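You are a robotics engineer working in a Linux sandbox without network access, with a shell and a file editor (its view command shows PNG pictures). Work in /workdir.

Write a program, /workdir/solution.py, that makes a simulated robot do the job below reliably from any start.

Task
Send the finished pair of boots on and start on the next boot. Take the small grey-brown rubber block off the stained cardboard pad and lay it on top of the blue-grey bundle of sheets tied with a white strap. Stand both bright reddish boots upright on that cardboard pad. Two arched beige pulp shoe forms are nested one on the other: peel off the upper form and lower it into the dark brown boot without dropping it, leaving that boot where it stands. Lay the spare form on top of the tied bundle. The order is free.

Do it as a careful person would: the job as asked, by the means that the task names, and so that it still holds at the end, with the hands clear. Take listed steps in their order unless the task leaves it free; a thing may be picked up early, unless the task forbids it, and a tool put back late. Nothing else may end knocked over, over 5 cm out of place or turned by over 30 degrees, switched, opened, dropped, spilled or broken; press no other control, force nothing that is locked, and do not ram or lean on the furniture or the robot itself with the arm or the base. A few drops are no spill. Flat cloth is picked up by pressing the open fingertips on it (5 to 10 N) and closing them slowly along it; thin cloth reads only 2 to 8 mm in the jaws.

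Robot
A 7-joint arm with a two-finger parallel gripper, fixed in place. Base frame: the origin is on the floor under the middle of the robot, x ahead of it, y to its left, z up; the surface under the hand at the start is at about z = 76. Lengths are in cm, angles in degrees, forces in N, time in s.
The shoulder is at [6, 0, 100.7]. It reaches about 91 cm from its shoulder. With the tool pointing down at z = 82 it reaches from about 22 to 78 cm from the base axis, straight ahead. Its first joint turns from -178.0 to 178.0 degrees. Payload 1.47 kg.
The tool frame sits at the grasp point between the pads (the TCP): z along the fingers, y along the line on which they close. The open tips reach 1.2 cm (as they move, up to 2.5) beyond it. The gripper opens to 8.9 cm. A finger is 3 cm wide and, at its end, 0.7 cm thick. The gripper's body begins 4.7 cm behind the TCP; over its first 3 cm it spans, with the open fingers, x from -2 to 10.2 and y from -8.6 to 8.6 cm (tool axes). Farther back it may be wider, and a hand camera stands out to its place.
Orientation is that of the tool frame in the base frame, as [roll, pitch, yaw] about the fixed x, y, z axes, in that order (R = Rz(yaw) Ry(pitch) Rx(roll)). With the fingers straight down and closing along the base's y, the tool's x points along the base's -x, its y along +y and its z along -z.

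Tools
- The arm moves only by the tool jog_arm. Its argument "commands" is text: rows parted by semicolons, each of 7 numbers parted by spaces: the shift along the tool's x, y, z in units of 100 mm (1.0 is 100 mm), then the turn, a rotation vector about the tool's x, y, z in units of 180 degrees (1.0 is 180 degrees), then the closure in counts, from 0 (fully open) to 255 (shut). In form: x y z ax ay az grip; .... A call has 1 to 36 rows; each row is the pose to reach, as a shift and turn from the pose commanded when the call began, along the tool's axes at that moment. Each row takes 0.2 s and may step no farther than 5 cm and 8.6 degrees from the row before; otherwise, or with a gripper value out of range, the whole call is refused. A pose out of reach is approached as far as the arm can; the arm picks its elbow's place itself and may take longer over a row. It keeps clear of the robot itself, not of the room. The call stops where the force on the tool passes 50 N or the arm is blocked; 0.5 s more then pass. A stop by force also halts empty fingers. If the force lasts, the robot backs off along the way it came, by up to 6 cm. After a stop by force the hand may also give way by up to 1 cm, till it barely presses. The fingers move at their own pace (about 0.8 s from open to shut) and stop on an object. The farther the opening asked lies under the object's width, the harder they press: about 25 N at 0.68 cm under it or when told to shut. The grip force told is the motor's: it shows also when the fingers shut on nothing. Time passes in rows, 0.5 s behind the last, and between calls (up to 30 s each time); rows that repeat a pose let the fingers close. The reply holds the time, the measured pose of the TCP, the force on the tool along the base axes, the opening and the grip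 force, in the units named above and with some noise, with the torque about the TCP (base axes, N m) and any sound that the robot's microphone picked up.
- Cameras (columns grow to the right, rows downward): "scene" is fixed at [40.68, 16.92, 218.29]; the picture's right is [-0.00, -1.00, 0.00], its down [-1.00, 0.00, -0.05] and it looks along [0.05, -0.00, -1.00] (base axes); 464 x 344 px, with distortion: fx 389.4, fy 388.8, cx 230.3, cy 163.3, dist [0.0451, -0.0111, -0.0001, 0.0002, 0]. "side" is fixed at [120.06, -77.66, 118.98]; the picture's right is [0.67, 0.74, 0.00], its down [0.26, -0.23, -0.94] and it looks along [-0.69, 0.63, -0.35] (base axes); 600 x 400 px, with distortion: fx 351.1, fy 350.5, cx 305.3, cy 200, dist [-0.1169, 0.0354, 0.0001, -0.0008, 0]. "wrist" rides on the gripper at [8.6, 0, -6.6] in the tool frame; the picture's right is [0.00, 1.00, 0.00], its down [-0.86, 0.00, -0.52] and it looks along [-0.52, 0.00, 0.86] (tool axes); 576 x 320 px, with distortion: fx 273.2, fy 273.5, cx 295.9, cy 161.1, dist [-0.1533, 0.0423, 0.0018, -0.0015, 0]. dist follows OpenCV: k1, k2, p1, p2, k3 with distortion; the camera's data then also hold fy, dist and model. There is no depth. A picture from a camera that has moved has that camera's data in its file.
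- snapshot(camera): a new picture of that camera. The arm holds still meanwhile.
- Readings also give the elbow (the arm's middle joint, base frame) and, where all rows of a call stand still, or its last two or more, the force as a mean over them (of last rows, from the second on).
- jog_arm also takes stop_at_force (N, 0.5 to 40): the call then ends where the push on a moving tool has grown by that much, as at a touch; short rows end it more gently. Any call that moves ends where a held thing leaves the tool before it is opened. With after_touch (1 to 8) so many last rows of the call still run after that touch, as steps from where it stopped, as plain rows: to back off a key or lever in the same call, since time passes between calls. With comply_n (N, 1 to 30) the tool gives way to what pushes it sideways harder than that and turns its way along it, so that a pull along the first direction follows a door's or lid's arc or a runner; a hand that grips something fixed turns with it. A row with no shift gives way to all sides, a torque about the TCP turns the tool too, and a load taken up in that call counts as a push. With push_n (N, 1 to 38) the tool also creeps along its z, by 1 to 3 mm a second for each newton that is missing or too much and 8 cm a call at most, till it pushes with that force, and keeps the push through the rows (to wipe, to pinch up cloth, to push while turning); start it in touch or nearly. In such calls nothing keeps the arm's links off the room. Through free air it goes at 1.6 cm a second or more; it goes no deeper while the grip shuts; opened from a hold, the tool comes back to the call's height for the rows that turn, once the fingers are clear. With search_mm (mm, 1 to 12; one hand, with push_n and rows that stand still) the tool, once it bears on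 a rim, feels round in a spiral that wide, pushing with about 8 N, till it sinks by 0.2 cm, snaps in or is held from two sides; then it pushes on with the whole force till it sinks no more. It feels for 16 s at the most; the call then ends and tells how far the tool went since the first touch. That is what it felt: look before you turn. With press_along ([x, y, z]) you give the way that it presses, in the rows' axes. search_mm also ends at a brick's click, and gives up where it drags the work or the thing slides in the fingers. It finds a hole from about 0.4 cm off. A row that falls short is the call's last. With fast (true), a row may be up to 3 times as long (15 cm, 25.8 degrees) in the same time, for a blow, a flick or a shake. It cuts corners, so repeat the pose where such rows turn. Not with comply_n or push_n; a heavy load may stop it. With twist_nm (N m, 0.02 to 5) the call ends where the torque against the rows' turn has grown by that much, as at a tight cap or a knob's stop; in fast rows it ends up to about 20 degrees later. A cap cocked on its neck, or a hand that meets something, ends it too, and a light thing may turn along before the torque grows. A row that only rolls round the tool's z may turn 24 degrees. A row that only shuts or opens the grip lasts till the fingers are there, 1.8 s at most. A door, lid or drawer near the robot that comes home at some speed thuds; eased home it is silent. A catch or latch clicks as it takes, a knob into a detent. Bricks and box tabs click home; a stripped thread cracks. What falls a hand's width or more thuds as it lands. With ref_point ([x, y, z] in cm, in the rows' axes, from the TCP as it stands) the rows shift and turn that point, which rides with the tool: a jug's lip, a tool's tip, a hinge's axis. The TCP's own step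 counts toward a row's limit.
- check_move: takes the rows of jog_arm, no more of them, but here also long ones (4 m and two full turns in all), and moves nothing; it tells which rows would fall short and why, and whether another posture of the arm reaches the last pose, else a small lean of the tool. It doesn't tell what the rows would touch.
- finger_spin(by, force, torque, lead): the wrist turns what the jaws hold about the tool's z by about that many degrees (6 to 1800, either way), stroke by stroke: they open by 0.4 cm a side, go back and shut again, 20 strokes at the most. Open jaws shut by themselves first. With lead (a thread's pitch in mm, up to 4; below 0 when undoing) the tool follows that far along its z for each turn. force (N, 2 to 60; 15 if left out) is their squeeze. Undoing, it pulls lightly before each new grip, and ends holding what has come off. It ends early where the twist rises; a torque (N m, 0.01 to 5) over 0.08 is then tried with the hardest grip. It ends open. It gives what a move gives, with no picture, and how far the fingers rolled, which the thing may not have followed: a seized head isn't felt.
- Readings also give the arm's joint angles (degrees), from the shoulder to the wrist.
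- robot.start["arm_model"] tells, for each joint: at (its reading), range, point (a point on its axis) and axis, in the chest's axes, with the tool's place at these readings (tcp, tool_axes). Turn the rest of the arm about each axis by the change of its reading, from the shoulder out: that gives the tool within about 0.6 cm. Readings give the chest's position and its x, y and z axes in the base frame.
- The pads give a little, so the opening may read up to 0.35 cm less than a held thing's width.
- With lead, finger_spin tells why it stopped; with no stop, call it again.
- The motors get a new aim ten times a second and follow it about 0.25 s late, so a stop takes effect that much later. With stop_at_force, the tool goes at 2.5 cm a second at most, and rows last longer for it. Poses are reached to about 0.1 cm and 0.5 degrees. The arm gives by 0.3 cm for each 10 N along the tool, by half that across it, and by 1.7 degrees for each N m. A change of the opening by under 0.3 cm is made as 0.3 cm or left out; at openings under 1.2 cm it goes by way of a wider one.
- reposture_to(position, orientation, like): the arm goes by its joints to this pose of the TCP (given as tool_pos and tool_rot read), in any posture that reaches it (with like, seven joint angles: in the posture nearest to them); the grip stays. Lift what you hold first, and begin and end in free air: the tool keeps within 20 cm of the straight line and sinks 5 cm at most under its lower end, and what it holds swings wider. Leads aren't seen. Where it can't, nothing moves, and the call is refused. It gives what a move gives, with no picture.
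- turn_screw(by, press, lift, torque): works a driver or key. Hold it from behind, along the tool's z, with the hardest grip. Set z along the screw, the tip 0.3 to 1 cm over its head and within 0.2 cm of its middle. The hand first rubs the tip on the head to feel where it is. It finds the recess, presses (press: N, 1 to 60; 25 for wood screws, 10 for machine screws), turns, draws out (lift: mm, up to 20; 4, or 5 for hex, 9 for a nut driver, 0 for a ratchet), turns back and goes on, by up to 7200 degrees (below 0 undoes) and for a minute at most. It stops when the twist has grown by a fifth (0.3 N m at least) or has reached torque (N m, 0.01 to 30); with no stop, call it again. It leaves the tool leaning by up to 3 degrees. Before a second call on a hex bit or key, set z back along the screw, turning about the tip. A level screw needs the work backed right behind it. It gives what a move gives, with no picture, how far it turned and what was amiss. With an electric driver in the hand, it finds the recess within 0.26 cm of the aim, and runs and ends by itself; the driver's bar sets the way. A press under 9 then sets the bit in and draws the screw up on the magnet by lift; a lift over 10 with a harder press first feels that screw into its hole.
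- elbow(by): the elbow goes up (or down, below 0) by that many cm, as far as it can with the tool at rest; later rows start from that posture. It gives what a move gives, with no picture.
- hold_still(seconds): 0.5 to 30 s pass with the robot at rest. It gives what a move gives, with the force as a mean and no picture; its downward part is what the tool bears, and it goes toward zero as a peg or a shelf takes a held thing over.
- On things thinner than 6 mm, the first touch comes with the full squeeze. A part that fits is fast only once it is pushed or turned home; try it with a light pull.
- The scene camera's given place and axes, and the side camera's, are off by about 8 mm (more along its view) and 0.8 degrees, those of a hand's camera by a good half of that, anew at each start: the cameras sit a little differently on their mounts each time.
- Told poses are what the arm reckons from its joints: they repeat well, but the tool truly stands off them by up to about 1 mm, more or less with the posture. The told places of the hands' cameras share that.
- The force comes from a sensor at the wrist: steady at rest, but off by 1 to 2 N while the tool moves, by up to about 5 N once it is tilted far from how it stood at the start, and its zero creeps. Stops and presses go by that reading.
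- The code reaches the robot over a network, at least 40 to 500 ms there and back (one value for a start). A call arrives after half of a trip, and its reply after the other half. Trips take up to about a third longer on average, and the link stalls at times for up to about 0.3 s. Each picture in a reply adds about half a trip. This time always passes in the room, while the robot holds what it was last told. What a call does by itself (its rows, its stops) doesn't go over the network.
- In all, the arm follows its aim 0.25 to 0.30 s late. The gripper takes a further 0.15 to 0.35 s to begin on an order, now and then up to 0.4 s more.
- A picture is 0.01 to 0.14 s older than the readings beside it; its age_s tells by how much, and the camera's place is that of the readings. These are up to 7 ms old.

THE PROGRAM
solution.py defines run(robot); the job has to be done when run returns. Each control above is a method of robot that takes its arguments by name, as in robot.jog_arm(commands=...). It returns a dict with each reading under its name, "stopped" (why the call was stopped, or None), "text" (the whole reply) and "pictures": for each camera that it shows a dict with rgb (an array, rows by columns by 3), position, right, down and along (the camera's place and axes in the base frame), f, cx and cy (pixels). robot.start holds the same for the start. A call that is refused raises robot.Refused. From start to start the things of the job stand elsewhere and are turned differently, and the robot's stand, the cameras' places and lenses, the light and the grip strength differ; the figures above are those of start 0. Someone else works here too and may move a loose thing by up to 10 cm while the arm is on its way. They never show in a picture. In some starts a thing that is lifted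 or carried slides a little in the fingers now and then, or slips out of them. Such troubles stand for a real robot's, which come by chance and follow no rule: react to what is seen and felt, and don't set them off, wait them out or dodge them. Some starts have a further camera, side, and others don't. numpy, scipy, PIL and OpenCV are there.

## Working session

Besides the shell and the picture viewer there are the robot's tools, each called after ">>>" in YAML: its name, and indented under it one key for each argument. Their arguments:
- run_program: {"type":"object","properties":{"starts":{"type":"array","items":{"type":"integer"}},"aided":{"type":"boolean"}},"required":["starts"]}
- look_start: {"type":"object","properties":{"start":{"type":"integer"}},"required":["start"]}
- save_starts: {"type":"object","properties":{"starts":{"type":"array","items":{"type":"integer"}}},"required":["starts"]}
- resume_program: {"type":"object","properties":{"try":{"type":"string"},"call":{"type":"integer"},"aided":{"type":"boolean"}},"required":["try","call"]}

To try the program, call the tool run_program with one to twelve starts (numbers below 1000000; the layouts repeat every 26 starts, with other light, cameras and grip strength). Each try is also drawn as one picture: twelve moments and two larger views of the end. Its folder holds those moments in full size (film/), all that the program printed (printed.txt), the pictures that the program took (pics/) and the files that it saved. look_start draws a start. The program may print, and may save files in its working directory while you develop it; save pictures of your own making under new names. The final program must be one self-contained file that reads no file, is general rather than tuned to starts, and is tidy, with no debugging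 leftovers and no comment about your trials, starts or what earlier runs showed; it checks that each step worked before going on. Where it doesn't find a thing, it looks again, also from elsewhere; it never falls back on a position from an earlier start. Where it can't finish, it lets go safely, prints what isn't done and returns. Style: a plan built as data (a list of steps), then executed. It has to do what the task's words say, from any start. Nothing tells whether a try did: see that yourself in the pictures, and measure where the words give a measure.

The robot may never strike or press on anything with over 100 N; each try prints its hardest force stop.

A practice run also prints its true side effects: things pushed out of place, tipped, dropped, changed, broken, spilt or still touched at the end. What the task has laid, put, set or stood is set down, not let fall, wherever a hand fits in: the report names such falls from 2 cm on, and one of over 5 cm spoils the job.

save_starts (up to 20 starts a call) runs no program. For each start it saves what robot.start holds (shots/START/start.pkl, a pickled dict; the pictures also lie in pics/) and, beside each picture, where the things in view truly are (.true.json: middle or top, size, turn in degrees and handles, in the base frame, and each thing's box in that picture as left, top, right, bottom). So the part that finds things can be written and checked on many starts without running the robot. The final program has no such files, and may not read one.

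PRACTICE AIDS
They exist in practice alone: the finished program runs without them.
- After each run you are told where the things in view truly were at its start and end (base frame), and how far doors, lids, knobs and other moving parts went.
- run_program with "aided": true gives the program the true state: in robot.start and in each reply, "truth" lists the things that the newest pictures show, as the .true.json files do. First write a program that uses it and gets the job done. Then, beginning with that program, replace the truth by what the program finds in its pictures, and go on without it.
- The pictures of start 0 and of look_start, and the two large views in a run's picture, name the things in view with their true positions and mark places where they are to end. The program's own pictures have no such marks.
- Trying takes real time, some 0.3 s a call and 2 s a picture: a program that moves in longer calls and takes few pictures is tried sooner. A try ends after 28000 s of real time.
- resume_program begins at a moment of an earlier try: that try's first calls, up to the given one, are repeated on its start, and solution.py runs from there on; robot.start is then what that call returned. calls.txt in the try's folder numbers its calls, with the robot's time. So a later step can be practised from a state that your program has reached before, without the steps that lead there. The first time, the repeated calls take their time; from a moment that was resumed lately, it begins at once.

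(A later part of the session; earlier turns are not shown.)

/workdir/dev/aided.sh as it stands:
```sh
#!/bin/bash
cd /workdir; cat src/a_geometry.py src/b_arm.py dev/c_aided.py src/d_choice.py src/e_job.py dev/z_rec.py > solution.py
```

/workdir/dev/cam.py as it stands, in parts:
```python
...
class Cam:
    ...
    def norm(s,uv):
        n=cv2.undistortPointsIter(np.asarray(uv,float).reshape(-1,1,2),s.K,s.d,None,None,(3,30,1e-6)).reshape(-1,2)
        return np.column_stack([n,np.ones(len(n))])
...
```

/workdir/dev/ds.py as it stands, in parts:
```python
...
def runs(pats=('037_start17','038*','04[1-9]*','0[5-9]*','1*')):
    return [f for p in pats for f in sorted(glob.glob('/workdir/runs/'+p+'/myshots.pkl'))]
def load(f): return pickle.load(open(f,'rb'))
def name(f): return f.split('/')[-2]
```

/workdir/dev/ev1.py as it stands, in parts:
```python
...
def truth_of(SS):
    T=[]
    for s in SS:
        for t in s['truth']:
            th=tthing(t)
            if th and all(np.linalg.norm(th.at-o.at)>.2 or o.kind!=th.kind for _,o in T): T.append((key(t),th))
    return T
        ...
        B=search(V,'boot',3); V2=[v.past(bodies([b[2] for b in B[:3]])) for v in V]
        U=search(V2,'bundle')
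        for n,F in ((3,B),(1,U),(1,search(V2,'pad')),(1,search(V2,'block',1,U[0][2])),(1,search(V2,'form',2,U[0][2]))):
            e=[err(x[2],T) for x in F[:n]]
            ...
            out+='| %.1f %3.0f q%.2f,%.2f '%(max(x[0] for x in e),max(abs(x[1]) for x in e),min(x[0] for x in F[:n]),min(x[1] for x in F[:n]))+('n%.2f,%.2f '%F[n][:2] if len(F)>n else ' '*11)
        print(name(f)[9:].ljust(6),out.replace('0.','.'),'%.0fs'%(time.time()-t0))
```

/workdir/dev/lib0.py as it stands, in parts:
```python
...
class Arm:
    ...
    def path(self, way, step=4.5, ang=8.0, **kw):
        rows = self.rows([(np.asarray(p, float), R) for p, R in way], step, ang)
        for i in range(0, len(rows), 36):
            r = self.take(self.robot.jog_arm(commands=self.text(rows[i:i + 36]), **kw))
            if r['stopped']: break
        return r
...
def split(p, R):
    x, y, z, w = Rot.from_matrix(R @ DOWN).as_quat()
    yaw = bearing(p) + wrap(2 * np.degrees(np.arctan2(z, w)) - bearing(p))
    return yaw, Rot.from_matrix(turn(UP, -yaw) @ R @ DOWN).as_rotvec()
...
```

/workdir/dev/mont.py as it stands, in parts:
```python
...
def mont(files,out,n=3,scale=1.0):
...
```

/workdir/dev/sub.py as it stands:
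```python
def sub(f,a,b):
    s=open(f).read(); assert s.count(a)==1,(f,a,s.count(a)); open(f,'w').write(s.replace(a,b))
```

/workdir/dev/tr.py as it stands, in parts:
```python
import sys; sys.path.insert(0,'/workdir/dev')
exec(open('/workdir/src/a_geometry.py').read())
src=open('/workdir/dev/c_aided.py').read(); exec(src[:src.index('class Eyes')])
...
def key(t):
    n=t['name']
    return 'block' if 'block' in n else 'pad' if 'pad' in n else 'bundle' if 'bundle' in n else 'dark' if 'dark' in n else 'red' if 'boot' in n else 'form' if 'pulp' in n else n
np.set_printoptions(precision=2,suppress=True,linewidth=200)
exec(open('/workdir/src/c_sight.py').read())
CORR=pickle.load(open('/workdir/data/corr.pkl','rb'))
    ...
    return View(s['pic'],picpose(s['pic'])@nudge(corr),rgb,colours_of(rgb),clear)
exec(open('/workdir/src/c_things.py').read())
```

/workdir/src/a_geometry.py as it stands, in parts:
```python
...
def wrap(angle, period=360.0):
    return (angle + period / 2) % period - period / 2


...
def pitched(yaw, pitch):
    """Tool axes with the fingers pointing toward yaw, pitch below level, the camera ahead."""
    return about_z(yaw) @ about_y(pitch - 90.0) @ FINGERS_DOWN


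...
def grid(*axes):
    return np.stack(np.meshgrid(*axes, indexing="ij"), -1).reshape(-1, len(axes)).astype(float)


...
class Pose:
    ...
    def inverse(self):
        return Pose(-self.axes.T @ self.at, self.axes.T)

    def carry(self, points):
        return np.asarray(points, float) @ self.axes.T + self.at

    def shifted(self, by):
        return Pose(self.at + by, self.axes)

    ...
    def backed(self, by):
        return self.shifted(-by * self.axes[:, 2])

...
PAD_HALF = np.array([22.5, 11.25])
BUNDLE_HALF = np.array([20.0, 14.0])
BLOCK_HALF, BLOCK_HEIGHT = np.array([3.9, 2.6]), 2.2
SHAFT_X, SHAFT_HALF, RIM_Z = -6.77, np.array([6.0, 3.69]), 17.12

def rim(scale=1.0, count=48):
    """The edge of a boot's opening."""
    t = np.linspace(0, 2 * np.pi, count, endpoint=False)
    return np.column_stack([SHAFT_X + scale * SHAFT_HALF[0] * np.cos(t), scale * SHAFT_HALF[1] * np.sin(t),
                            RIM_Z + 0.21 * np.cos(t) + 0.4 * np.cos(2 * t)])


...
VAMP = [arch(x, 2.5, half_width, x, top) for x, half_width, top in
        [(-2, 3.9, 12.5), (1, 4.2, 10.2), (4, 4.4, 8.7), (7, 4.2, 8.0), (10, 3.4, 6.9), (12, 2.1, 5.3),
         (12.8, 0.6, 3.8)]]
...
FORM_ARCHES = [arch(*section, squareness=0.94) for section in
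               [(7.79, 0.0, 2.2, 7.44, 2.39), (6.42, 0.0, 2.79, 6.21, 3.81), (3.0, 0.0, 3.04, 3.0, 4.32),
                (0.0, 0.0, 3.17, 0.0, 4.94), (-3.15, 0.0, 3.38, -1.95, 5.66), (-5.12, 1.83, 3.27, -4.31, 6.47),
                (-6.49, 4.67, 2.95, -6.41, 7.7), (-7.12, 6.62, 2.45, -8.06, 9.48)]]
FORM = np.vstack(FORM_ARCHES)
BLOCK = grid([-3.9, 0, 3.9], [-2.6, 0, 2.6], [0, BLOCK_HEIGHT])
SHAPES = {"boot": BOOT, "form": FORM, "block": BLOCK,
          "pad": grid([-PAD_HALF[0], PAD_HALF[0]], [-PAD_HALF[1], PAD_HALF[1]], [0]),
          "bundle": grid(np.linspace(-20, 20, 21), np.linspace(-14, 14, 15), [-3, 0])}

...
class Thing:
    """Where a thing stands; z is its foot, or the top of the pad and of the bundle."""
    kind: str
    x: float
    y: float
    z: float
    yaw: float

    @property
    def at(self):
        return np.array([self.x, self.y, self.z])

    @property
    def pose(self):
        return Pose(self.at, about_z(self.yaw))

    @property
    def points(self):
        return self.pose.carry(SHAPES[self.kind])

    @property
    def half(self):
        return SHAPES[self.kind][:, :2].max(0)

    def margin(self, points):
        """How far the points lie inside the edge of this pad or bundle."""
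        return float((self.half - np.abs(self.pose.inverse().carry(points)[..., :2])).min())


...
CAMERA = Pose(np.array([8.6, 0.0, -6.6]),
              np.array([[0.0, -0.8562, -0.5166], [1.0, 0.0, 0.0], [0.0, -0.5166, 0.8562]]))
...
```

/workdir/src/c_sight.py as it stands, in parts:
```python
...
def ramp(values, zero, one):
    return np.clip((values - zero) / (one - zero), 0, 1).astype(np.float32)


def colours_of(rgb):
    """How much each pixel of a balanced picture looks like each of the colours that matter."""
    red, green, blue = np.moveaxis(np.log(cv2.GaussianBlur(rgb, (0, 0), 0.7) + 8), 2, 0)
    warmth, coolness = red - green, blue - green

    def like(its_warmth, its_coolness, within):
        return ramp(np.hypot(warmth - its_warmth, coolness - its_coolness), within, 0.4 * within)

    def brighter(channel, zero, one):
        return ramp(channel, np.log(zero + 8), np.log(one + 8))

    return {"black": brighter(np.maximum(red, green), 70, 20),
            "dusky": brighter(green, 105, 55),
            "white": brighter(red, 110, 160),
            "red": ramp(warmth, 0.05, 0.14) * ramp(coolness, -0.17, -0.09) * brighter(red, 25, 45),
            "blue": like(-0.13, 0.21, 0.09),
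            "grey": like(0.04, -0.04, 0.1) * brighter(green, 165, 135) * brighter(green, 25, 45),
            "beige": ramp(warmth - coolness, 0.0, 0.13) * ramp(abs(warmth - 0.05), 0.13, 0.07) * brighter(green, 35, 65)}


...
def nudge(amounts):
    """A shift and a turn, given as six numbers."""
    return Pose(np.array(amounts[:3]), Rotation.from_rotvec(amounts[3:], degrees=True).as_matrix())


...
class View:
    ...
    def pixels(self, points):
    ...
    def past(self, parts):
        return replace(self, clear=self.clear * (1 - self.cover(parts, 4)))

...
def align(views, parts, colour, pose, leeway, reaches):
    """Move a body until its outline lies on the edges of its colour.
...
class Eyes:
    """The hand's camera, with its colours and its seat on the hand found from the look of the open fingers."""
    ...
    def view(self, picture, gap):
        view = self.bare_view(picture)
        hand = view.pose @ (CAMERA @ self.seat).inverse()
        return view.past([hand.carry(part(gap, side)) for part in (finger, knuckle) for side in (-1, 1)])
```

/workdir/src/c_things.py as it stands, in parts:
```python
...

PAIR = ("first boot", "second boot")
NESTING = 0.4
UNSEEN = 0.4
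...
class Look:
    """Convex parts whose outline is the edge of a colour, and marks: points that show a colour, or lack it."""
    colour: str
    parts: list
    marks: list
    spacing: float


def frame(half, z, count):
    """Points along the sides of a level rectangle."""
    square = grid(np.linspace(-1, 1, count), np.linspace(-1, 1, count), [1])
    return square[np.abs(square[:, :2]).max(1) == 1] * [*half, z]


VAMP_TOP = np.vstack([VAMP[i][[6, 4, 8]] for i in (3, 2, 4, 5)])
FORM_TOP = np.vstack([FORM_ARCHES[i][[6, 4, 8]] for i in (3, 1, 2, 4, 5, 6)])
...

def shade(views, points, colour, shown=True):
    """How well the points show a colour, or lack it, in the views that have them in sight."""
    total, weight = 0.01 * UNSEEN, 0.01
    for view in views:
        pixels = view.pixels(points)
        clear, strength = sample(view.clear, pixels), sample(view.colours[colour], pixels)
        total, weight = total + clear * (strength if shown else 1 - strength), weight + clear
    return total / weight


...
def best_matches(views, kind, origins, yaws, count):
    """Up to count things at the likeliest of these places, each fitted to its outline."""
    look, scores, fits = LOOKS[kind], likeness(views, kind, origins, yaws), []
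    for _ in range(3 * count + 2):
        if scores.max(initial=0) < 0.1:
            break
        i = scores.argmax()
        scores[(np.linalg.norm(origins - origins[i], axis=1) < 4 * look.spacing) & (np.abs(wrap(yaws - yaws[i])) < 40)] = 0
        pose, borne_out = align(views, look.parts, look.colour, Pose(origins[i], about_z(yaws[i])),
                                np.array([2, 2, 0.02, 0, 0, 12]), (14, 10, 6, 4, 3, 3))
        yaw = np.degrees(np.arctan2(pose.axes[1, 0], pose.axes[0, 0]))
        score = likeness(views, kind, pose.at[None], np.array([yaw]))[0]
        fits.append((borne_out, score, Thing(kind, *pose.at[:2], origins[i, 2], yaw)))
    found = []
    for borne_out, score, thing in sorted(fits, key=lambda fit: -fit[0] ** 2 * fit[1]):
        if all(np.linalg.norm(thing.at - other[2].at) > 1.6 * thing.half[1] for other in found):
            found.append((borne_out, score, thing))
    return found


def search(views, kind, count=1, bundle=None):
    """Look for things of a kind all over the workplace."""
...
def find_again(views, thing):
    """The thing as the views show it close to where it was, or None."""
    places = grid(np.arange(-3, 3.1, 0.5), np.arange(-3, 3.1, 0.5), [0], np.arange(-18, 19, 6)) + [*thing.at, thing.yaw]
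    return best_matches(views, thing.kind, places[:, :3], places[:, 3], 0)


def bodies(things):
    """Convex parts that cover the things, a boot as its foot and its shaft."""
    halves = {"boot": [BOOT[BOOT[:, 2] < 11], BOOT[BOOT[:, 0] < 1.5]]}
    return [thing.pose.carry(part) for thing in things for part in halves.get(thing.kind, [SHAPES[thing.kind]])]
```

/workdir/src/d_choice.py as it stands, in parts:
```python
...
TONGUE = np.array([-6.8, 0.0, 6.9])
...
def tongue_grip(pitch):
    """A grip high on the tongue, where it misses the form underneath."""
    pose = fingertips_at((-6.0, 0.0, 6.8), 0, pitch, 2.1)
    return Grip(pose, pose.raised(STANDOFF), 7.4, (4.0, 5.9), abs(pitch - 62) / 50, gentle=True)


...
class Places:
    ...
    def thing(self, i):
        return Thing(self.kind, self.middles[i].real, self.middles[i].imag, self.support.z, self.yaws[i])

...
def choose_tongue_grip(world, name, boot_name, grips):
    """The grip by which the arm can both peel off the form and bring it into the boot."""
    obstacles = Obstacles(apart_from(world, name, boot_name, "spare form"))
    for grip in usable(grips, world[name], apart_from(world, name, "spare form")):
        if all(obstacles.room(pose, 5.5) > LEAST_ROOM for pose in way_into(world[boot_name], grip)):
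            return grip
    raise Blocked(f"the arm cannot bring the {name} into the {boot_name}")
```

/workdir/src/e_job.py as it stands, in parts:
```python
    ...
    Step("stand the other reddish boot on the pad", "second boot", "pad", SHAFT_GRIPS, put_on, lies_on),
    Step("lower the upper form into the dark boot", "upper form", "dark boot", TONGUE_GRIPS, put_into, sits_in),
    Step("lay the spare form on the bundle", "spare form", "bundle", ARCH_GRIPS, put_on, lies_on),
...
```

View /workdir/dev/m.png

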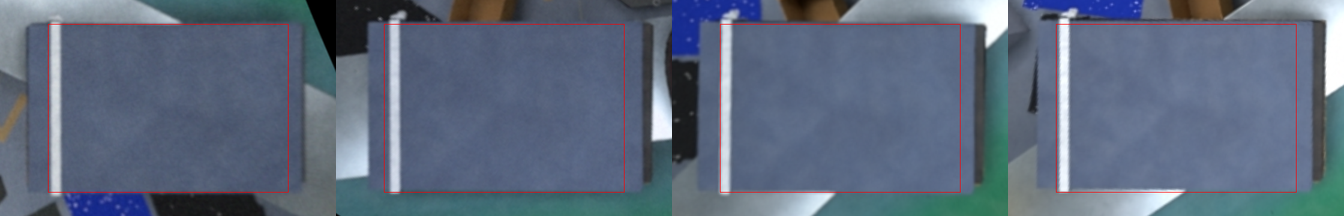

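```bash
cd /workdir && python - <<'E'
import sys; sys.path.insert(0,'/workdir/dev')
from sub import sub
g='src/a_geometry.py'; f='src/c_things.py'
sub(g,'grid(np.linspace(-20, 20, 21), np.linspace(-14, 14, 15), [-3, 0])','grid(np.linspace(-23.5, 23.5, 24), np.linspace(-14.5, 14.5, 15), [-3, 0])')
sub(g,'return SHAPES[self.kind][:, :2].max(0)','return BUNDLE_HALF if self.kind == "bundle" else SHAPES[self.kind][:, :2].max(0)')
sub(g,'BLOCK_HALF, BLOCK_HEIGHT = np.array([3.9, 2.6]), 2.2\n','')
sub(g,'[0, BLOCK_HEIGHT]','[0, 2.2]')
sub('src/d_choice.py','PAIR = ("first boot", "second boot")\n','')
sub('src/c_sight.py','''            "blue":''','''            "bright red": ramp(rgb[..., 0] ** 2 - rgb[..., 1] ** 2, 0, 12000),
            "blue":''')
s=open(f).read()
a=s.index('VAMP_TOP ='); b=s.index('def shade')
s=s[:a]+'''def lacking(colour, points):
    """Marks for a colour that shows on neither side of a thing."""
    return [(points[side * points[:, 1] >= 0], colour, False) for side in (-1, 1)]


VAMP_TOP = np.vstack([VAMP[i][[6, 4, 8]] for i in (3, 2, 4, 5)])
FORM_TOP = np.vstack([FORM_ARCHES[i][[6, 4, 8]] for i in (3, 1, 2, 4, 5, 6)])
BLOCK_TOP = grid([0, -2.8, 2.8], [0, -1.5, 1.5], [2.0])
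BLOCK_SIDES = np.vstack([frame(half, z, 2) for half in ((3.81, 2.07), (3.36, 2.52)) for z in (0.57, 1.63)])
SHEET = grid([0, -15, -7, 9, 19], [0, -11.5, 11.5], [0])
STRAP = grid([-19.0], np.arange(-12, 13, 4), [0])
LOOKS = {
    "boot": Look("black", [rim()], 1.2,
                 [(VAMP_TOP, "red", True), (rim(0.75, 12)[4:9], "black", True), (rim(0.75, 12), "red", False),
                  (rim(1.35, 12), "black", False)]),
    "form": Look("beige", [np.vstack(pair) for pair in zip(FORM_ARCHES, FORM_ARCHES[1:])], 1.5,
                 [(FORM_TOP, "beige", True), *lacking("beige", frame((10.5, 5.6), 3.5, 5))]),
    "block": Look("grey", [BLOCK_SIDES], 1.2,
                  [(BLOCK_TOP, "grey", True), *lacking("grey", frame((5.4, 4.1), 1.0, 5))]),
    "pad": Look("beige", [SHAPES["pad"]], 2.5,
                [(frame(PAD_HALF - 2, 0, 7), "beige", True), *lacking("beige", frame(PAD_HALF + 2.5, 0, 7))]),
    "bundle": Look("blue", [grid([-17.9, 22.4], [-14, 14], [0])], 1.5,
                   [(SHEET, "blue", True), (STRAP, "white", True), (frame((26, 17), 0, 7), "blue", False)]),
}


'''+s[b:]
open(f,'w').write(s)
sub(f,'''    marks: list
    spacing: float''','''    spacing: float
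    marks: list''')
sub(f,'''        if all(np.linalg.norm(thing.at - other[2].at) > 1.6 * thing.half[1] for other in found):''','''        if all(np.linalg.norm(thing.focus - other[2].focus) > 1.2 * thing.half[1] for other in found):''')
sub(g,'''    @property
    def half(self):''','''    @property
    def focus(self):
        """The point to look at: the middle, or a boot's opening."""
        return self.pose.carry([SHAFT_X, 0.0, RIM_Z]) if self.kind == "boot" else self.at

    @property
    def half(self):''')
open(f,'a').write('''

def holds_form(views, boot):
    """Whether a form's tongue shows in the boot's opening."""
    points = boot.pose.carry(grid([-5.5, -4.0, -2.5], [-1.2, 0, 1.2], RIM_Z - np.arange(3)))
    return shade(views, points, "beige").mean()
''')
E
cd dev; python - <<'E'
import sys; sys.path.insert(0,'/workdir/dev')
from sub import sub
sub('ev1.py',"U=search(V2,'bundle')","U=search(V2,'bundle'); P=search(V2,'pad'); V3=[v.past(bodies([P[0][2]])) for v in V2]")
sub('ev1.py',"(1,search(V2,'pad'))","(1,P)")
sub('ev1.py',"search(V2,'form'","search(V3,'form'")
sub('ev1.py',"'%.0fs'%(time.time()-t0)","*['%.0f/%.0f'%x for x in sorted((100*shade(V,b[2].pose.carry(VAMP_TOP),'bright red').mean(),100*holds_form(V,b[2])) for b in B[:3])]")
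E
cat > par.sh <<'E'
#!/bin/bash
export OMP_NUM_THREADS=1 OPENBLAS_NUM_THREADS=1
python $1 0 $2 > /tmp/o0 2>&1 & python $1 1 $2 > /tmp/o1 2>&1; wait; cat /tmp/o0 /tmp/o1
E
chmod +x par.sh; ./par.sh ev1.py | sed 's/  */ /g'
```

```text
17 | .2 1 q.85,.61 n.16,.20 | .2 0 q.90,.96 | .2 0 q.97,.99 n.39,.39 | .3 1 q.87,.99 | .2 0 q.92,.92 n.43,.39 17/0 49/0 51/0
17 | .5 1 q.72,.42 n.20,.19 | .2 0 q.89,.83 | .3 0 q.94,.77 n.44,.28 | .2 2 q.92,.99 | .3 2 q.91,.69 n.35,.31 18/67 29/0 35/0
2 | .4 1 q.88,.62 n.38,.28 | .7 0 q.85,.91 | .6 1 q.94,.99 n.49,.39 | 1.0 1 q.88,.95 | .4 1 q.94,.90 n.36,.47 18/1 40/0 44/0
2 | .4 1 q.82,.48 n.22,.30 | .7 0 q.84,.83 | .6 0 q.94,.60 n.49,.32 | .5 6 q.87,.96 | .8 2 q.73,.72 n.38,.15 18/73 26/0 42/0
4 | .7 2 q.89,.55 n.26,.21 | .7 0 q.89,.99 | .6 0 q.82,.99 n.44,.37 | .8 0 q.76,.91 | .6 0 q.90,.80 n.30,.45 23/0 45/0 49/0
4 | .6 1 q.74,.57 n.20,.37 | .7 0 q.88,.84 | .6 0 q.83,.70 n.45,.31 | .5 0 q.87,.99 | .6 3 q.80,.82 n.33,.18 23/72 33/0 36/0
6 | .4 1 q.83,.70 n.28,.23 | .8 0 q.95,.96 | .6 0 q.95,.99 n.49,.38 | .3 0 q.82,.97 | .1 0 q.89,.91 n.37,.43 18/1 45/0 46/0
6 | 1.0 4 q.74,.46 n.28,.21 | .8 0 q.91,.82 n.54,.19 | .5 0 q.91,.60 n.49,.27 | .5 0 q.85,.99 | .6 1 q.87,.72 n.37,.60 19/67 21/0 24/0
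141 | .3 3 q.91,.66 n.16,.23 | .3 0 q.98,.99 | .4 0 q.98,.99 n.48,.38 | .6 2 q.80,.98 | .3 1 q.94,.88 n.30,.40 16/0 43/0 46/0
141 | .4 3 q.81,.51 n.24,.13 | .2 0 q.93,.82 | .4 0 q.93,.72 n.66,.28 | .3 2 q.90,.99 | .4 1 q.91,.75 n.44,.59 20/63 31/1 37/0
33 | .2 1 q.86,.61 n.17,.29 | .0 0 q.96,.97 | .2 0 q.97,.99 n.54,.38 | .2 0 q.91,.99 | .1 0 q.91,.90 n.58,.31 21/0 47/0 51/0
33 | .3 1 q.82,.42 n.21,.12 | .1 0 q.96,.82 | .2 0 q.92,.44 n.19,.32 | .1 1 q.94,.99 | .1 1 q.93,.77 n.57,.32 22/50 30/0 33/0
87 | .6 2 q.88,.59 n.25,.15 | .4 0 q.85,.99 | .5 0 q.92,.85 n.44,.40 | .4 3 q.78,.97 | .4 1 q.91,.87 n.66,.26 19/5 43/0 47/0
87 | .7 4 q.77,.37 n.32,.14 | .4 0 q.81,.83 | .7 1 q.92,.56 n.71,.29 | .4 0 q.79,.99 | .4 1 q.77,.82 n.66,.27 20/63 24/0 46/0
26015 | .4 1 q.91,.68 n.19,.10 | .3 0 q.89,.98 | .5 0 q.93,.99 n.47,.38 | .5 3 q.71,.91 | .2 1 q.90,.88 n.32,.41 23/0 46/0 50/0
26015 | .3 2 q.77,.45 n.23,.10 | .4 0 q.91,.79 | .4 0 q.87,.62 n.54,.29 | .5 0 q.92,.99 | .4 1 q.91,.74 n.30,.55 19/21 29/0 30/0
52016 | .3 0 q.79,.55 n.23,.17 | .6 0 q.95,.97 n.09,.11 | .3 0 q.97,.99 n.46,.38 | .0 1 q.90,.99 | .1 1 q.94,.91 n.29,.19 22/4 45/0 51/0
52016 | .8 5 q.68,.28 n.22,.19 | .7 0 q.91,.79 n.39,.05 | .3 0 q.93,.63 n.59,.29 | .3 1 q.88,.99 | .5 1 q.87,.69 n.38,.54 19/0 19/60 32/0
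78018 | .2 1 q.80,.58 n.25,.19 | .4 0 q.97,.99 | .2 0 q.98,.95 n.59,.29 | .4 1 q.92,1.00 | .2 0 q.96,.91 n.37,.39 21/7 45/0 48/0
78018 | .3 3 q.83,.52 n.28,.12 | .4 0 q.97,.86 | .2 0 q.97,.59 n.54,.29 | .3 1 q.94,.99 | .3 1 q.90,.87 n.23,.50 18/58 28/1 36/0
1 | .2 1 q.86,.53 n.31,.25 | .1 0 q.92,.99 | .2 0 q.98,.99 n.50,.35 | .5 0 q.95,.99 | .4 1 q.95,.90 n.45,.60 22/3 51/0 53/0
1 | .4 4 q.84,.54 n.26,.10 | .1 0 q.92,.84 | .2 1 q.96,.60 n.50,.30 | .2 3 q.95,1.00 | .2 2 q.76,.70 n.57,.37 21/58 29/0 43/0
3 | .5 1 q.86,.56 n.17,.13 | .3 1 q.90,.98 | .6 0 q.83,.86 n.42,.35 | .2 3 q.62,.91 | .4 2 q.75,.91 n.33,.39 21/0 53/0 55/0
3 | .8 2 q.71,.50 n.17,.21 | .3 1 q.88,.92 | .5 0 q.79,.66 n.43,.27 | .2 0 q.79,.97 | .2 1 q.78,.95 n.42,.34 22/0 37/0 40/0
5 | .5 2 q.86,.43 n.12,.17 | .4 0 q.96,.98 | .5 0 q.83,.99 n.31,.38 | .4 1 q.71,.91 | .3 1 q.95,.79 n.51,.37 19/0 45/0 47/0
5 | 1.5 8 q.69,.45 n.21,.15 | .4 0 q.97,.85 | .4 0 q.82,.57 n.38,.31 | .4 1 q.84,.99 | .5 1 q.84,.99 n.40,.49 19/75 35/0 45/0
114 | .3 2 q.83,.61 n.45,.29 | .4 1 q.98,.98 | .1 0 q.98,.99 n.48,.32 | .5 3 q.86,.99 | .2 1 q.95,.92 n.44,.58 16/2 45/0 47/0
114 | .2 2 q.83,.69 n.26,.25 | .4 1 q.95,.79 n.24,.14 | .1 0 q.93,.67 n.34,.25 | .2 1 q.91,.99 | .3 1 q.91,.65 n.37,.57 17/61 34/0 36/0
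29 | .0 1 q.88,.66 n.19,.10 | .3 0 q.98,.98 | .1 0 q.97,.86 n.51,.34 | .3 1 q.95,1.00 | .1 1 q.97,.90 n.48,.34 20/0 46/0 49/0
29 | .2 1 q.81,.56 n.17,.10 | .2 0 q.98,.83 n.43,.28 | .1 0 q.94,.66 n.52,.31 | .2 1 q.95,.99 | .3 1 q.81,.68 n.32,.12 20/35 36/1 42/0
60 | .4 1 q.86,.49 n.29,.30 | .2 0 q.81,.88 | .3 0 q.89,.99 n.44,.38 | .8 0 q.89,.95 | .4 1 q.96,.91 n.53,.39 21/3 52/0 53/0
60 | .4 1 q.75,.50 n.29,.21 | .2 0 q.77,.75 | .3 1 q.88,.62 n.54,.28 | .6 2 q.92,.99 | .8 0 q.94,.68 n.53,.40 19/68 33/0 35/0
260019 | .2 2 q.88,.52 n.16,.20 | .3 0 q.98,.99 | .1 0 q.98,.99 n.51,.38 | .6 0 q.93,.97 | .2 0 q.95,.89 n.34,.46 21/2 45/0 46/0
260019 | .2 0 q.84,.48 n.18,.39 | .2 0 q.97,.88 | .1 1 q.95,.66 n.21,.19 | .3 0 q.95,.99 | .4 0 q.94,.81 n.27,.33 20/58 34/0 41/0
2612 | .1 1 q.88,.59 n.26,.14 | .3 0 q.97,.99 | .2 0 q.98,.99 n.48,.38 | .4 0 q.95,.99 | .2 0 q.97,.89 n.37,.09 20/0 45/0 47/0
2612 | .3 2 q.80,.48 n.27,.15 | .3 0 q.97,.86 | .3 1 q.95,.58 n.59,.27 | .2 0 q.93,.99 | .1 0 q.95,.89 n.39,.09 20/37 29/1 37/0
5213 | .4 3 q.83,.52 n.26,.21 | .1 0 q.94,.95 | .4 0 q.97,.99 n.48,.38 | .4 0 q.93,.99 | .2 1 q.96,.92 n.38,.13 20/0 46/0 47/0
5213 | .7 3 q.80,.35 n.22,.13 | .1 0 q.94,.80 n.22,.23 | .3 0 q.94,.68 n.65,.27 | .2 2 q.95,.99 | .2 0 q.94,.65 n.30,.58 21/38 23/1 37/0
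7814 | .2 1 q.84,.61 n.43,.33 | .5 0 q.97,.95 | .3 0 q.96,.99 n.50,.38 | .2 0 q.85,.98 | .1 1 q.93,.91 n.49,.61 17/1 42/0 44/0
7814 | .7 5 q.87,.47 n.21,.35 | .5 0 q.96,.78 n.64,.20 | .2 0 q.93,.55 n.21,.26 | .2 0 q.86,.99 | .3 2 q.87,.75 17/53 41/0 42/0
```

```bash
cd /workdir/dev && python - <<'E'
__name__='m'
exec(open('/workdir/dev/ev1.py').read())
ims=[]
for n,sl in (('26015',slice(-5,None)),('start29',slice(-5,None)),('78018',slice(0,5)),('start87',slice(0,5))):
    f=[f for f in runs() if name(f).endswith(n)][0]
    S=load(f); E=Eyes([s['pic'] for s in S[:5]]); V=[E.view(s['pic'],s['gap']) for s in S[sl]]
    t=[o for k,o in truth_of(S[sl]) if k=='dark'][0]
    for v in sorted(V,key=lambda v:np.linalg.norm(v.pixels(t.focus)-[290,130]))[:2]:
        c=tuple(map(float,v.pixels(t.focus)))
        a=np.clip(v.rgb*(0.6+0.4*v.clear[...,None])*1.3,0,255).astype(np.uint8); b=(255*np.dstack([v.colours['beige']]*3)).astype(np.uint8)
        ims.append(np.vstack([cv2.getRectSubPix(x,(90,90),c) for x in (a,b)]))
mont(ims,'m.png',8,1.8)
E
```

```text
(no output)
```

View /workdir/dev/m.png

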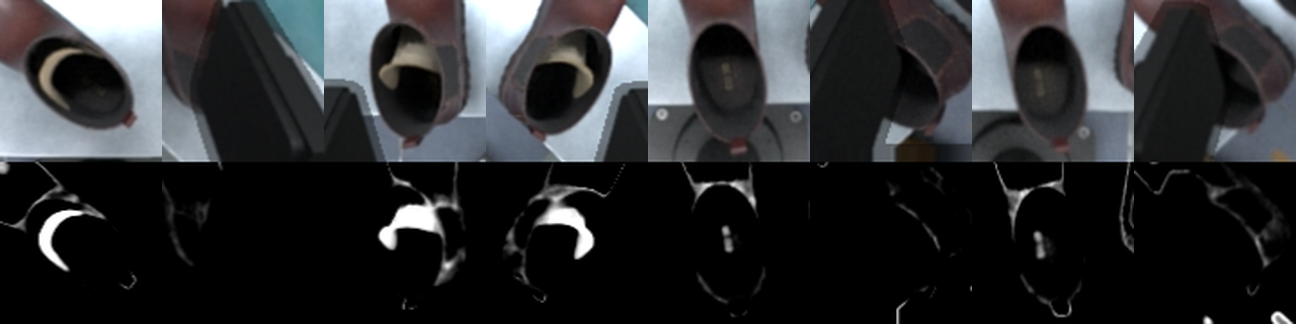

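```bash
cd /workdir && python - <<'E'
import sys; sys.path.insert(0,'/workdir/dev')
from sub import sub
f='src/c_things.py'
sub('src/c_sight.py','''    return {"black"''','''    beige = ramp(warmth - coolness, 0.0, 0.13) * ramp(abs(warmth - 0.05), 0.13, 0.07)
    return {"black"''')
sub('src/c_sight.py','''ramp(warmth - coolness, 0.0, 0.13) * ramp(abs(warmth - 0.05), 0.13, 0.07) * brighter(green, 35, 65)}''','''beige * brighter(green, 35, 65),
            "bright beige": beige * brighter(green, 55, 85)}''')
s=open(f).read()
s=s[:s.index('def holds_form')]+'''def holds_form(views, boot):
    """Whether a form's tongue shows in the boot's opening."""
    opening = np.vstack([rim(scale, round(60 * scale)) for scale in np.arange(0.1, 0.85, 0.1)])
    return shade(views, boot.pose.carry(opening), "bright beige", unseen=0).mean()


def redness(views, boot):
    vamp = boot.pose.carry(np.vstack(VAMP))
    return max(np.percentile(shade([view], vamp, "bright red", unseen=0), 88) for view in views)
'''
open(f,'w').write(s)
sub(f,'shown=True):','shown=True, unseen=UNSEEN):')
sub(f,'0.01 * UNSEEN, 0.01','0.01 * unseen, 0.01')
E
cd dev; cat > ev2.py <<'E'
__name__='m'
exec(open('/workdir/dev/ev1.py').read())
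rng=np.random.default_rng(0)
for f in runs()[int(sys.argv[1])::2]:
    S=load(f); E=Eyes([s['pic'] for s in S[:5]]); out=''
    for SS in (S[:5],S[-5:]):
        V=[E.view(s['pic'],s['gap']) for s in SS]
        out+=' '.join('%s%.0f/%.0f'%(k[0],100*redness(V,t),100*holds_form(V,t)) for k,t in sorted(truth_of(SS),key=lambda x:x[0]) if t.kind=='boot')+' | '
    held=None
    for i,s in enumerate(S):
        tag=s['tag']
        if tag=='survey' or tag[:3] in('hov','way'): continue
        kind=tag.split()[-1]; v=E.view(s['pic'],s['gap']); hand=Pose(s['p'],s['R'])
        T=[(k,o) for k,o in truth_of([s]) if o.kind==kind and (tag=='dark boot')==(k=='dark')]
        A=[o for k,o in truth_of([s])]
        if s['gap']<8:
            h=max([o for o in A if o.kind=='form'],key=lambda o:o.z); T=[x for x in T if x[1].z<83]
            v=v.past([hand.carry(Pose(np.array([-6,0,6.8]),pitched(0,62)).backed(2.1).inverse().carry(FORM))])
        if kind!='boot': v=v.past(bodies([o for o in A if o.kind=='boot']))
        T=[x for x in T if x[1].z<82 and (kind!='form' or all(np.linalg.norm((x[1].at-o.at)[:2])>5 for o in A if o.kind=='boot'))]
        if not T: out+=' none'; continue
        t=min(T,key=lambda x:np.linalg.norm(v.pixels(x[1].focus)-[290,130])-50*x[1].z)[1]
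        g=replace(t,x=t.x+rng.normal()*.8,y=t.y+rng.normal()*.8,yaw=t.yaw+rng.normal()*3)
        F=find_again([v],g)
        if not F: out+=' %s MISS'%tag; continue
        q,sc,th=F[0]; e=t.pose.inverse().carry(th.focus)-t.pose.inverse().carry(t.focus)
        print('#',name(f),i,tag.replace(' ','_')+('H' if s['gap']<8 else ''),q,sc,e[0],e[1],wrap(th.yaw-t.yaw),holds_form([v],th) if kind=='boot' else 0)
    print(name(f)[9:].ljust(6),out)
E
./par.sh ev2.py > /tmp/ev2; grep -v '^#' /tmp/ev2; cat > sum2.py <<'E'
import numpy as np,collections
np.set_printoptions(precision=2,suppress=True,linewidth=200)
D=collections.defaultdict(list)
for l in open('/tmp/ev2'):
    if l[0]=='#':
        w=l.split(); D[w[3]].append(list(map(float,w[4:])))
        v=D[w[3]][-1]
        if v[0]**2*v[1]<.12 or np.hypot(v[2],v[3])>.6 or abs(v[4])>4: print(w[1:4],np.array(v))
for k,v in D.items():
    v=np.array(v); print(k.ljust(12),len(v),'min q,score',v.min(0)[:2],'mean',v.mean(0)[2:5],'sd',v.std(0)[2:5],'max',abs(v).max(0)[2:5],'form',v[:,5].min().round(2),v[:,5].max().round(2))
E
python sum2.py
```

```text
17     d21/0 r62/0 r65/0 | d22/26 r61/0 r58/0 | 
2      d21/0 r51/0 r56/0 | d22/23 r51/0 r62/0 | 
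4      d25/0 r59/0 r62/0 | d26/25 r64/0 r62/0 | 
6      d22/0 r56/0 r57/0 | d23/20 r40/0 r46/0 |  none
141    d20/0 r53/0 r55/0 | d25/19 r57/0 r58/0 | 
33     d25/0 r57/0 r58/0 | d28/20 r58/0 r63/0 | 
87     d26/0 r56/0 r63/0 | d25/21 r58/0 r56/0 | 
26015  d29/0 r64/0 r60/0 | d25/11 r59/0 r67/0 | 
52016  d26/0 r56/0 r66/0 | d24/24 r51/0 r53/0 | 
78018  d28/0 r60/0 r63/0 | d22/20 r67/0 r58/0 | 
1      d27/0 r64/0 r68/0 | d26/20 r54/0 r68/0 | 
3      d27/0 r67/0 r67/0 | d30/0 r63/0 r63/0 |  none none none none
5      d24/0 r59/0 r60/0 | d26/28 r54/0 r66/0 | 
114    d19/0 r57/0 r57/0 | d20/19 r48/0 r56/0 | 
29     d26/0 r64/0 r63/0 | d25/15 r55/0 r64/0 | 
60     d26/0 r60/0 r65/0 | d24/25 r58/0 r63/0 | 
260019 d24/0 r56/0 r58/0 | d24/21 r63/0 r62/0 | 
2612   d25/0 r56/0 r60/0 | d24/17 r55/0 r64/0 | 
5213   d26/0 r54/0 r63/0 | d27/16 r52/0 r53/0 | 
7814   d20/0 r52/0 r48/0 | d21/16 r55/0 r59/0 | 
['041_start33', '22', 'dark_boot'] [ 0.62  0.28  0.43 -0.01  3.27  0.46]
['041_start60', '22', 'dark_boot'] [0.74 0.26 0.65 0.   0.29 0.51]
['042_start260019', '25', 'spare_form'] [ 0.61  0.82  0.75 -0.07 -0.1   0.  ]
['042_start2612', '13', 'second_boot'] [ 0.58  0.43  0.47  0.03 -4.29  0.  ]
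block        40 min q,score [0.84 0.97] mean [-0.   -0.01  0.01] sd [0.09 0.09 0.35] max [0.31 0.22 0.65] form 0.0 0.0
pad          40 min q,score [0.94 0.54] mean [ 0.05 -0.03 -0.09] sd [0.21 0.18 0.36] max [0.48 0.36 0.69] form 0.0 0.0
first_boot   40 min q,score [0.81 0.21] mean [ 0.02  0.   -0.19] sd [0.09 0.08 0.5 ] max [0.21 0.17 1.21] form 0.0 0.0
second_boot  40 min q,score [0.58 0.25] mean [ 0.01  0.05 -0.26] sd [0.12 0.1  0.81] max [0.47 0.26 4.29] form 0.0 0.0
upper_form   48 min q,score [0.9  0.57] mean [ 0.01  0.04 -0.19] sd [0.13 0.1  0.24] max [0.3 0.3 0.7] form 0.0 0.0
spare_formH  19 min q,score [0.81 0.65] mean [-0.08  0.11  0.21] sd [0.12 0.17 0.52] max [0.27 0.5  1.05] form 0.0 0.0
dark_bootH   19 min q,score [0.87 0.29] mean [0.01 0.03 0.22] sd [0.13 0.13 0.49] max [0.27 0.27 0.92] form 0.0 0.0
dark_boot    19 min q,score [0.62 0.25] mean [0.08 0.06 0.1 ] sd [0.19 0.09 0.83] max [0.65 0.19 3.27] form 0.27 0.51
spare_form   45 min q,score [0.61 0.29] mean [ 0.06  0.   -0.02] sd [0.16 0.11 0.32] max [0.75 0.26 0.79] form 0.0 0.0
```

```bash
cd /workdir/dev; cat > ev3.py <<'E'
__name__='m'
exec(open('/workdir/dev/ev1.py').read())
exec(open('/workdir/src/d_choice.py').read())
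rng=np.random.default_rng(0)
for f in runs()[int(sys.argv[1])::2]:
    S=load(f); E=Eyes([s['pic'] for s in S[:5]]); out=''
    for i,s in enumerate(S):
        if s['gap']>8 or s['tag'] not in('spare form','dark boot','way0','way end'): continue
        v=E.view(s['pic'],s['gap']); hand=v.pose@(CAMERA@E.seat).inverse()
        t=max([t for t in s['truth'] if key(t)=='form'],key=lambda t:t['centre'][2])
        if s['tag']=='spare form':
            pitch=np.degrees(np.arcsin(-[x for x in S[:i] if x['tag']=='upper form'][-1]['R'][2,2]))
        g=tongue_grip(pitch).pose.shifted(-TONGUE)
        p0=hand@g.inverse()@nudge(rng.normal(size=6)*[.4,0,.4,0,5,0])
        p,q=align([v],[x-TONGUE for x in LOOKS['form'].parts],'beige',p0,np.array([.7,.1,.7,.5,10,1.5]),(30,20,14,10,6,4,3,3))
        c=p.carry(np.array([0,0,4.9])-TONGUE); e=p.axes.T@(c-t['centre'])
        th=np.degrees(np.arcsin(-p.axes[2,0]))
        print('#',name(f),i,s['tag'].replace(' ','_'),q,1,e[0],e[2],abs(th-3.3)-t['tilt'],e[1])
E
./par.sh ev3.py > /tmp/ev2; grep -v '^#' /tmp/ev2; python sum2.py
```

```text
['037_start17', '21', 'way_end'] [  0.26   1.     1.     1.61 -20.38  -0.25]
['038_start2', '21', 'way_end'] [  0.33   1.     1.02   1.74 -19.75  -0.01]
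['038_start4', '19', 'dark_boot'] [ 0.7   1.   -0.59  0.42  1.26  0.11]
['038_start4', '21', 'way_end'] [ 0.24  1.   -0.43 -0.99  2.99  0.01]
['038_start6', '28', 'dark_boot'] [ 0.75  1.   -0.8   0.41  0.17 -0.09]
['038_start6', '30', 'way_end'] [ 0.33  1.   -1.26 -1.03 -9.22  0.56]
['041_start141', '21', 'way_end'] [  0.41   1.     1.45   1.97 -18.32   0.09]
['041_start33', '21', 'way_end'] [  0.15   1.     2.4    1.38 -33.76  -0.12]
['041_start87', '21', 'way_end'] [  0.39   1.     1.56   2.1  -11.19  -0.02]
['042_start26015', '20', 'way0'] [ 0.79  1.   -0.98  0.53 -3.85  0.04]
['042_start26015', '21', 'way_end'] [  0.25   1.     1.22   3.07 -32.26   0.06]
['042_start52016', '21', 'way_end'] [  0.2    1.     1.53   2.41 -29.34  -0.19]
['042_start78018', '21', 'way_end'] [  0.39   1.     1.91   2.46 -18.61  -0.18]
['038_start1', '20', 'way0'] [ 0.77  1.   -0.66  0.56 -1.18  0.12]
['038_start1', '21', 'way_end'] [  0.37   1.     1.16   1.79 -24.28   0.07]
['038_start5', '21', 'way_end'] [  0.39   1.     0.95   1.66 -20.27   0.15]
['041_start114', '21', 'way_end'] [ 0.12  1.   -0.09  0.03 -1.2  -0.26]
['041_start29', '21', 'way_end'] [ 0.23  1.    0.65  0.83 -8.86 -0.44]
['041_start60', '21', 'way_end'] [  0.2    1.    -0.74  -0.26 -11.36  -0.5 ]
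['042_start260019', '21', 'way_end'] [  0.34   1.     2.02   2.51 -24.16  -0.21]
['042_start2612', '21', 'way_end'] [  0.31   1.     2.44   2.96 -26.35  -0.23]
['042_start5213', '21', 'way_end'] [  0.21   1.     1.99   2.63 -29.96  -0.29]
['042_start7814', '21', 'way_end'] [  0.21   1.     2.82   4.01 -33.02  -0.27]
spare_form   24 min q,score [0.93 1.  ] mean [-0.04  0.04  0.48] sd [0.09 0.06 0.65] max [0.22 0.12 1.96] form -0.19 0.18
dark_boot    19 min q,score [0.7 1. ] mean [-0.08  0.11  0.23] sd [0.23 0.13 0.75] max [0.8  0.42 1.36] form -0.09 0.15
way0         19 min q,score [0.77 1.  ] mean [-0.09  0.16 -0.92] sd [0.28 0.17 1.01] max [0.98 0.56 3.85] form -0.1 0.16
way_end      19 min q,score [0.12 1.  ] mean [  1.14   1.62 -19.44] sd [ 1.08  1.33 10.37] max [ 2.82  4.01 33.76] form -0.5 0.56
```

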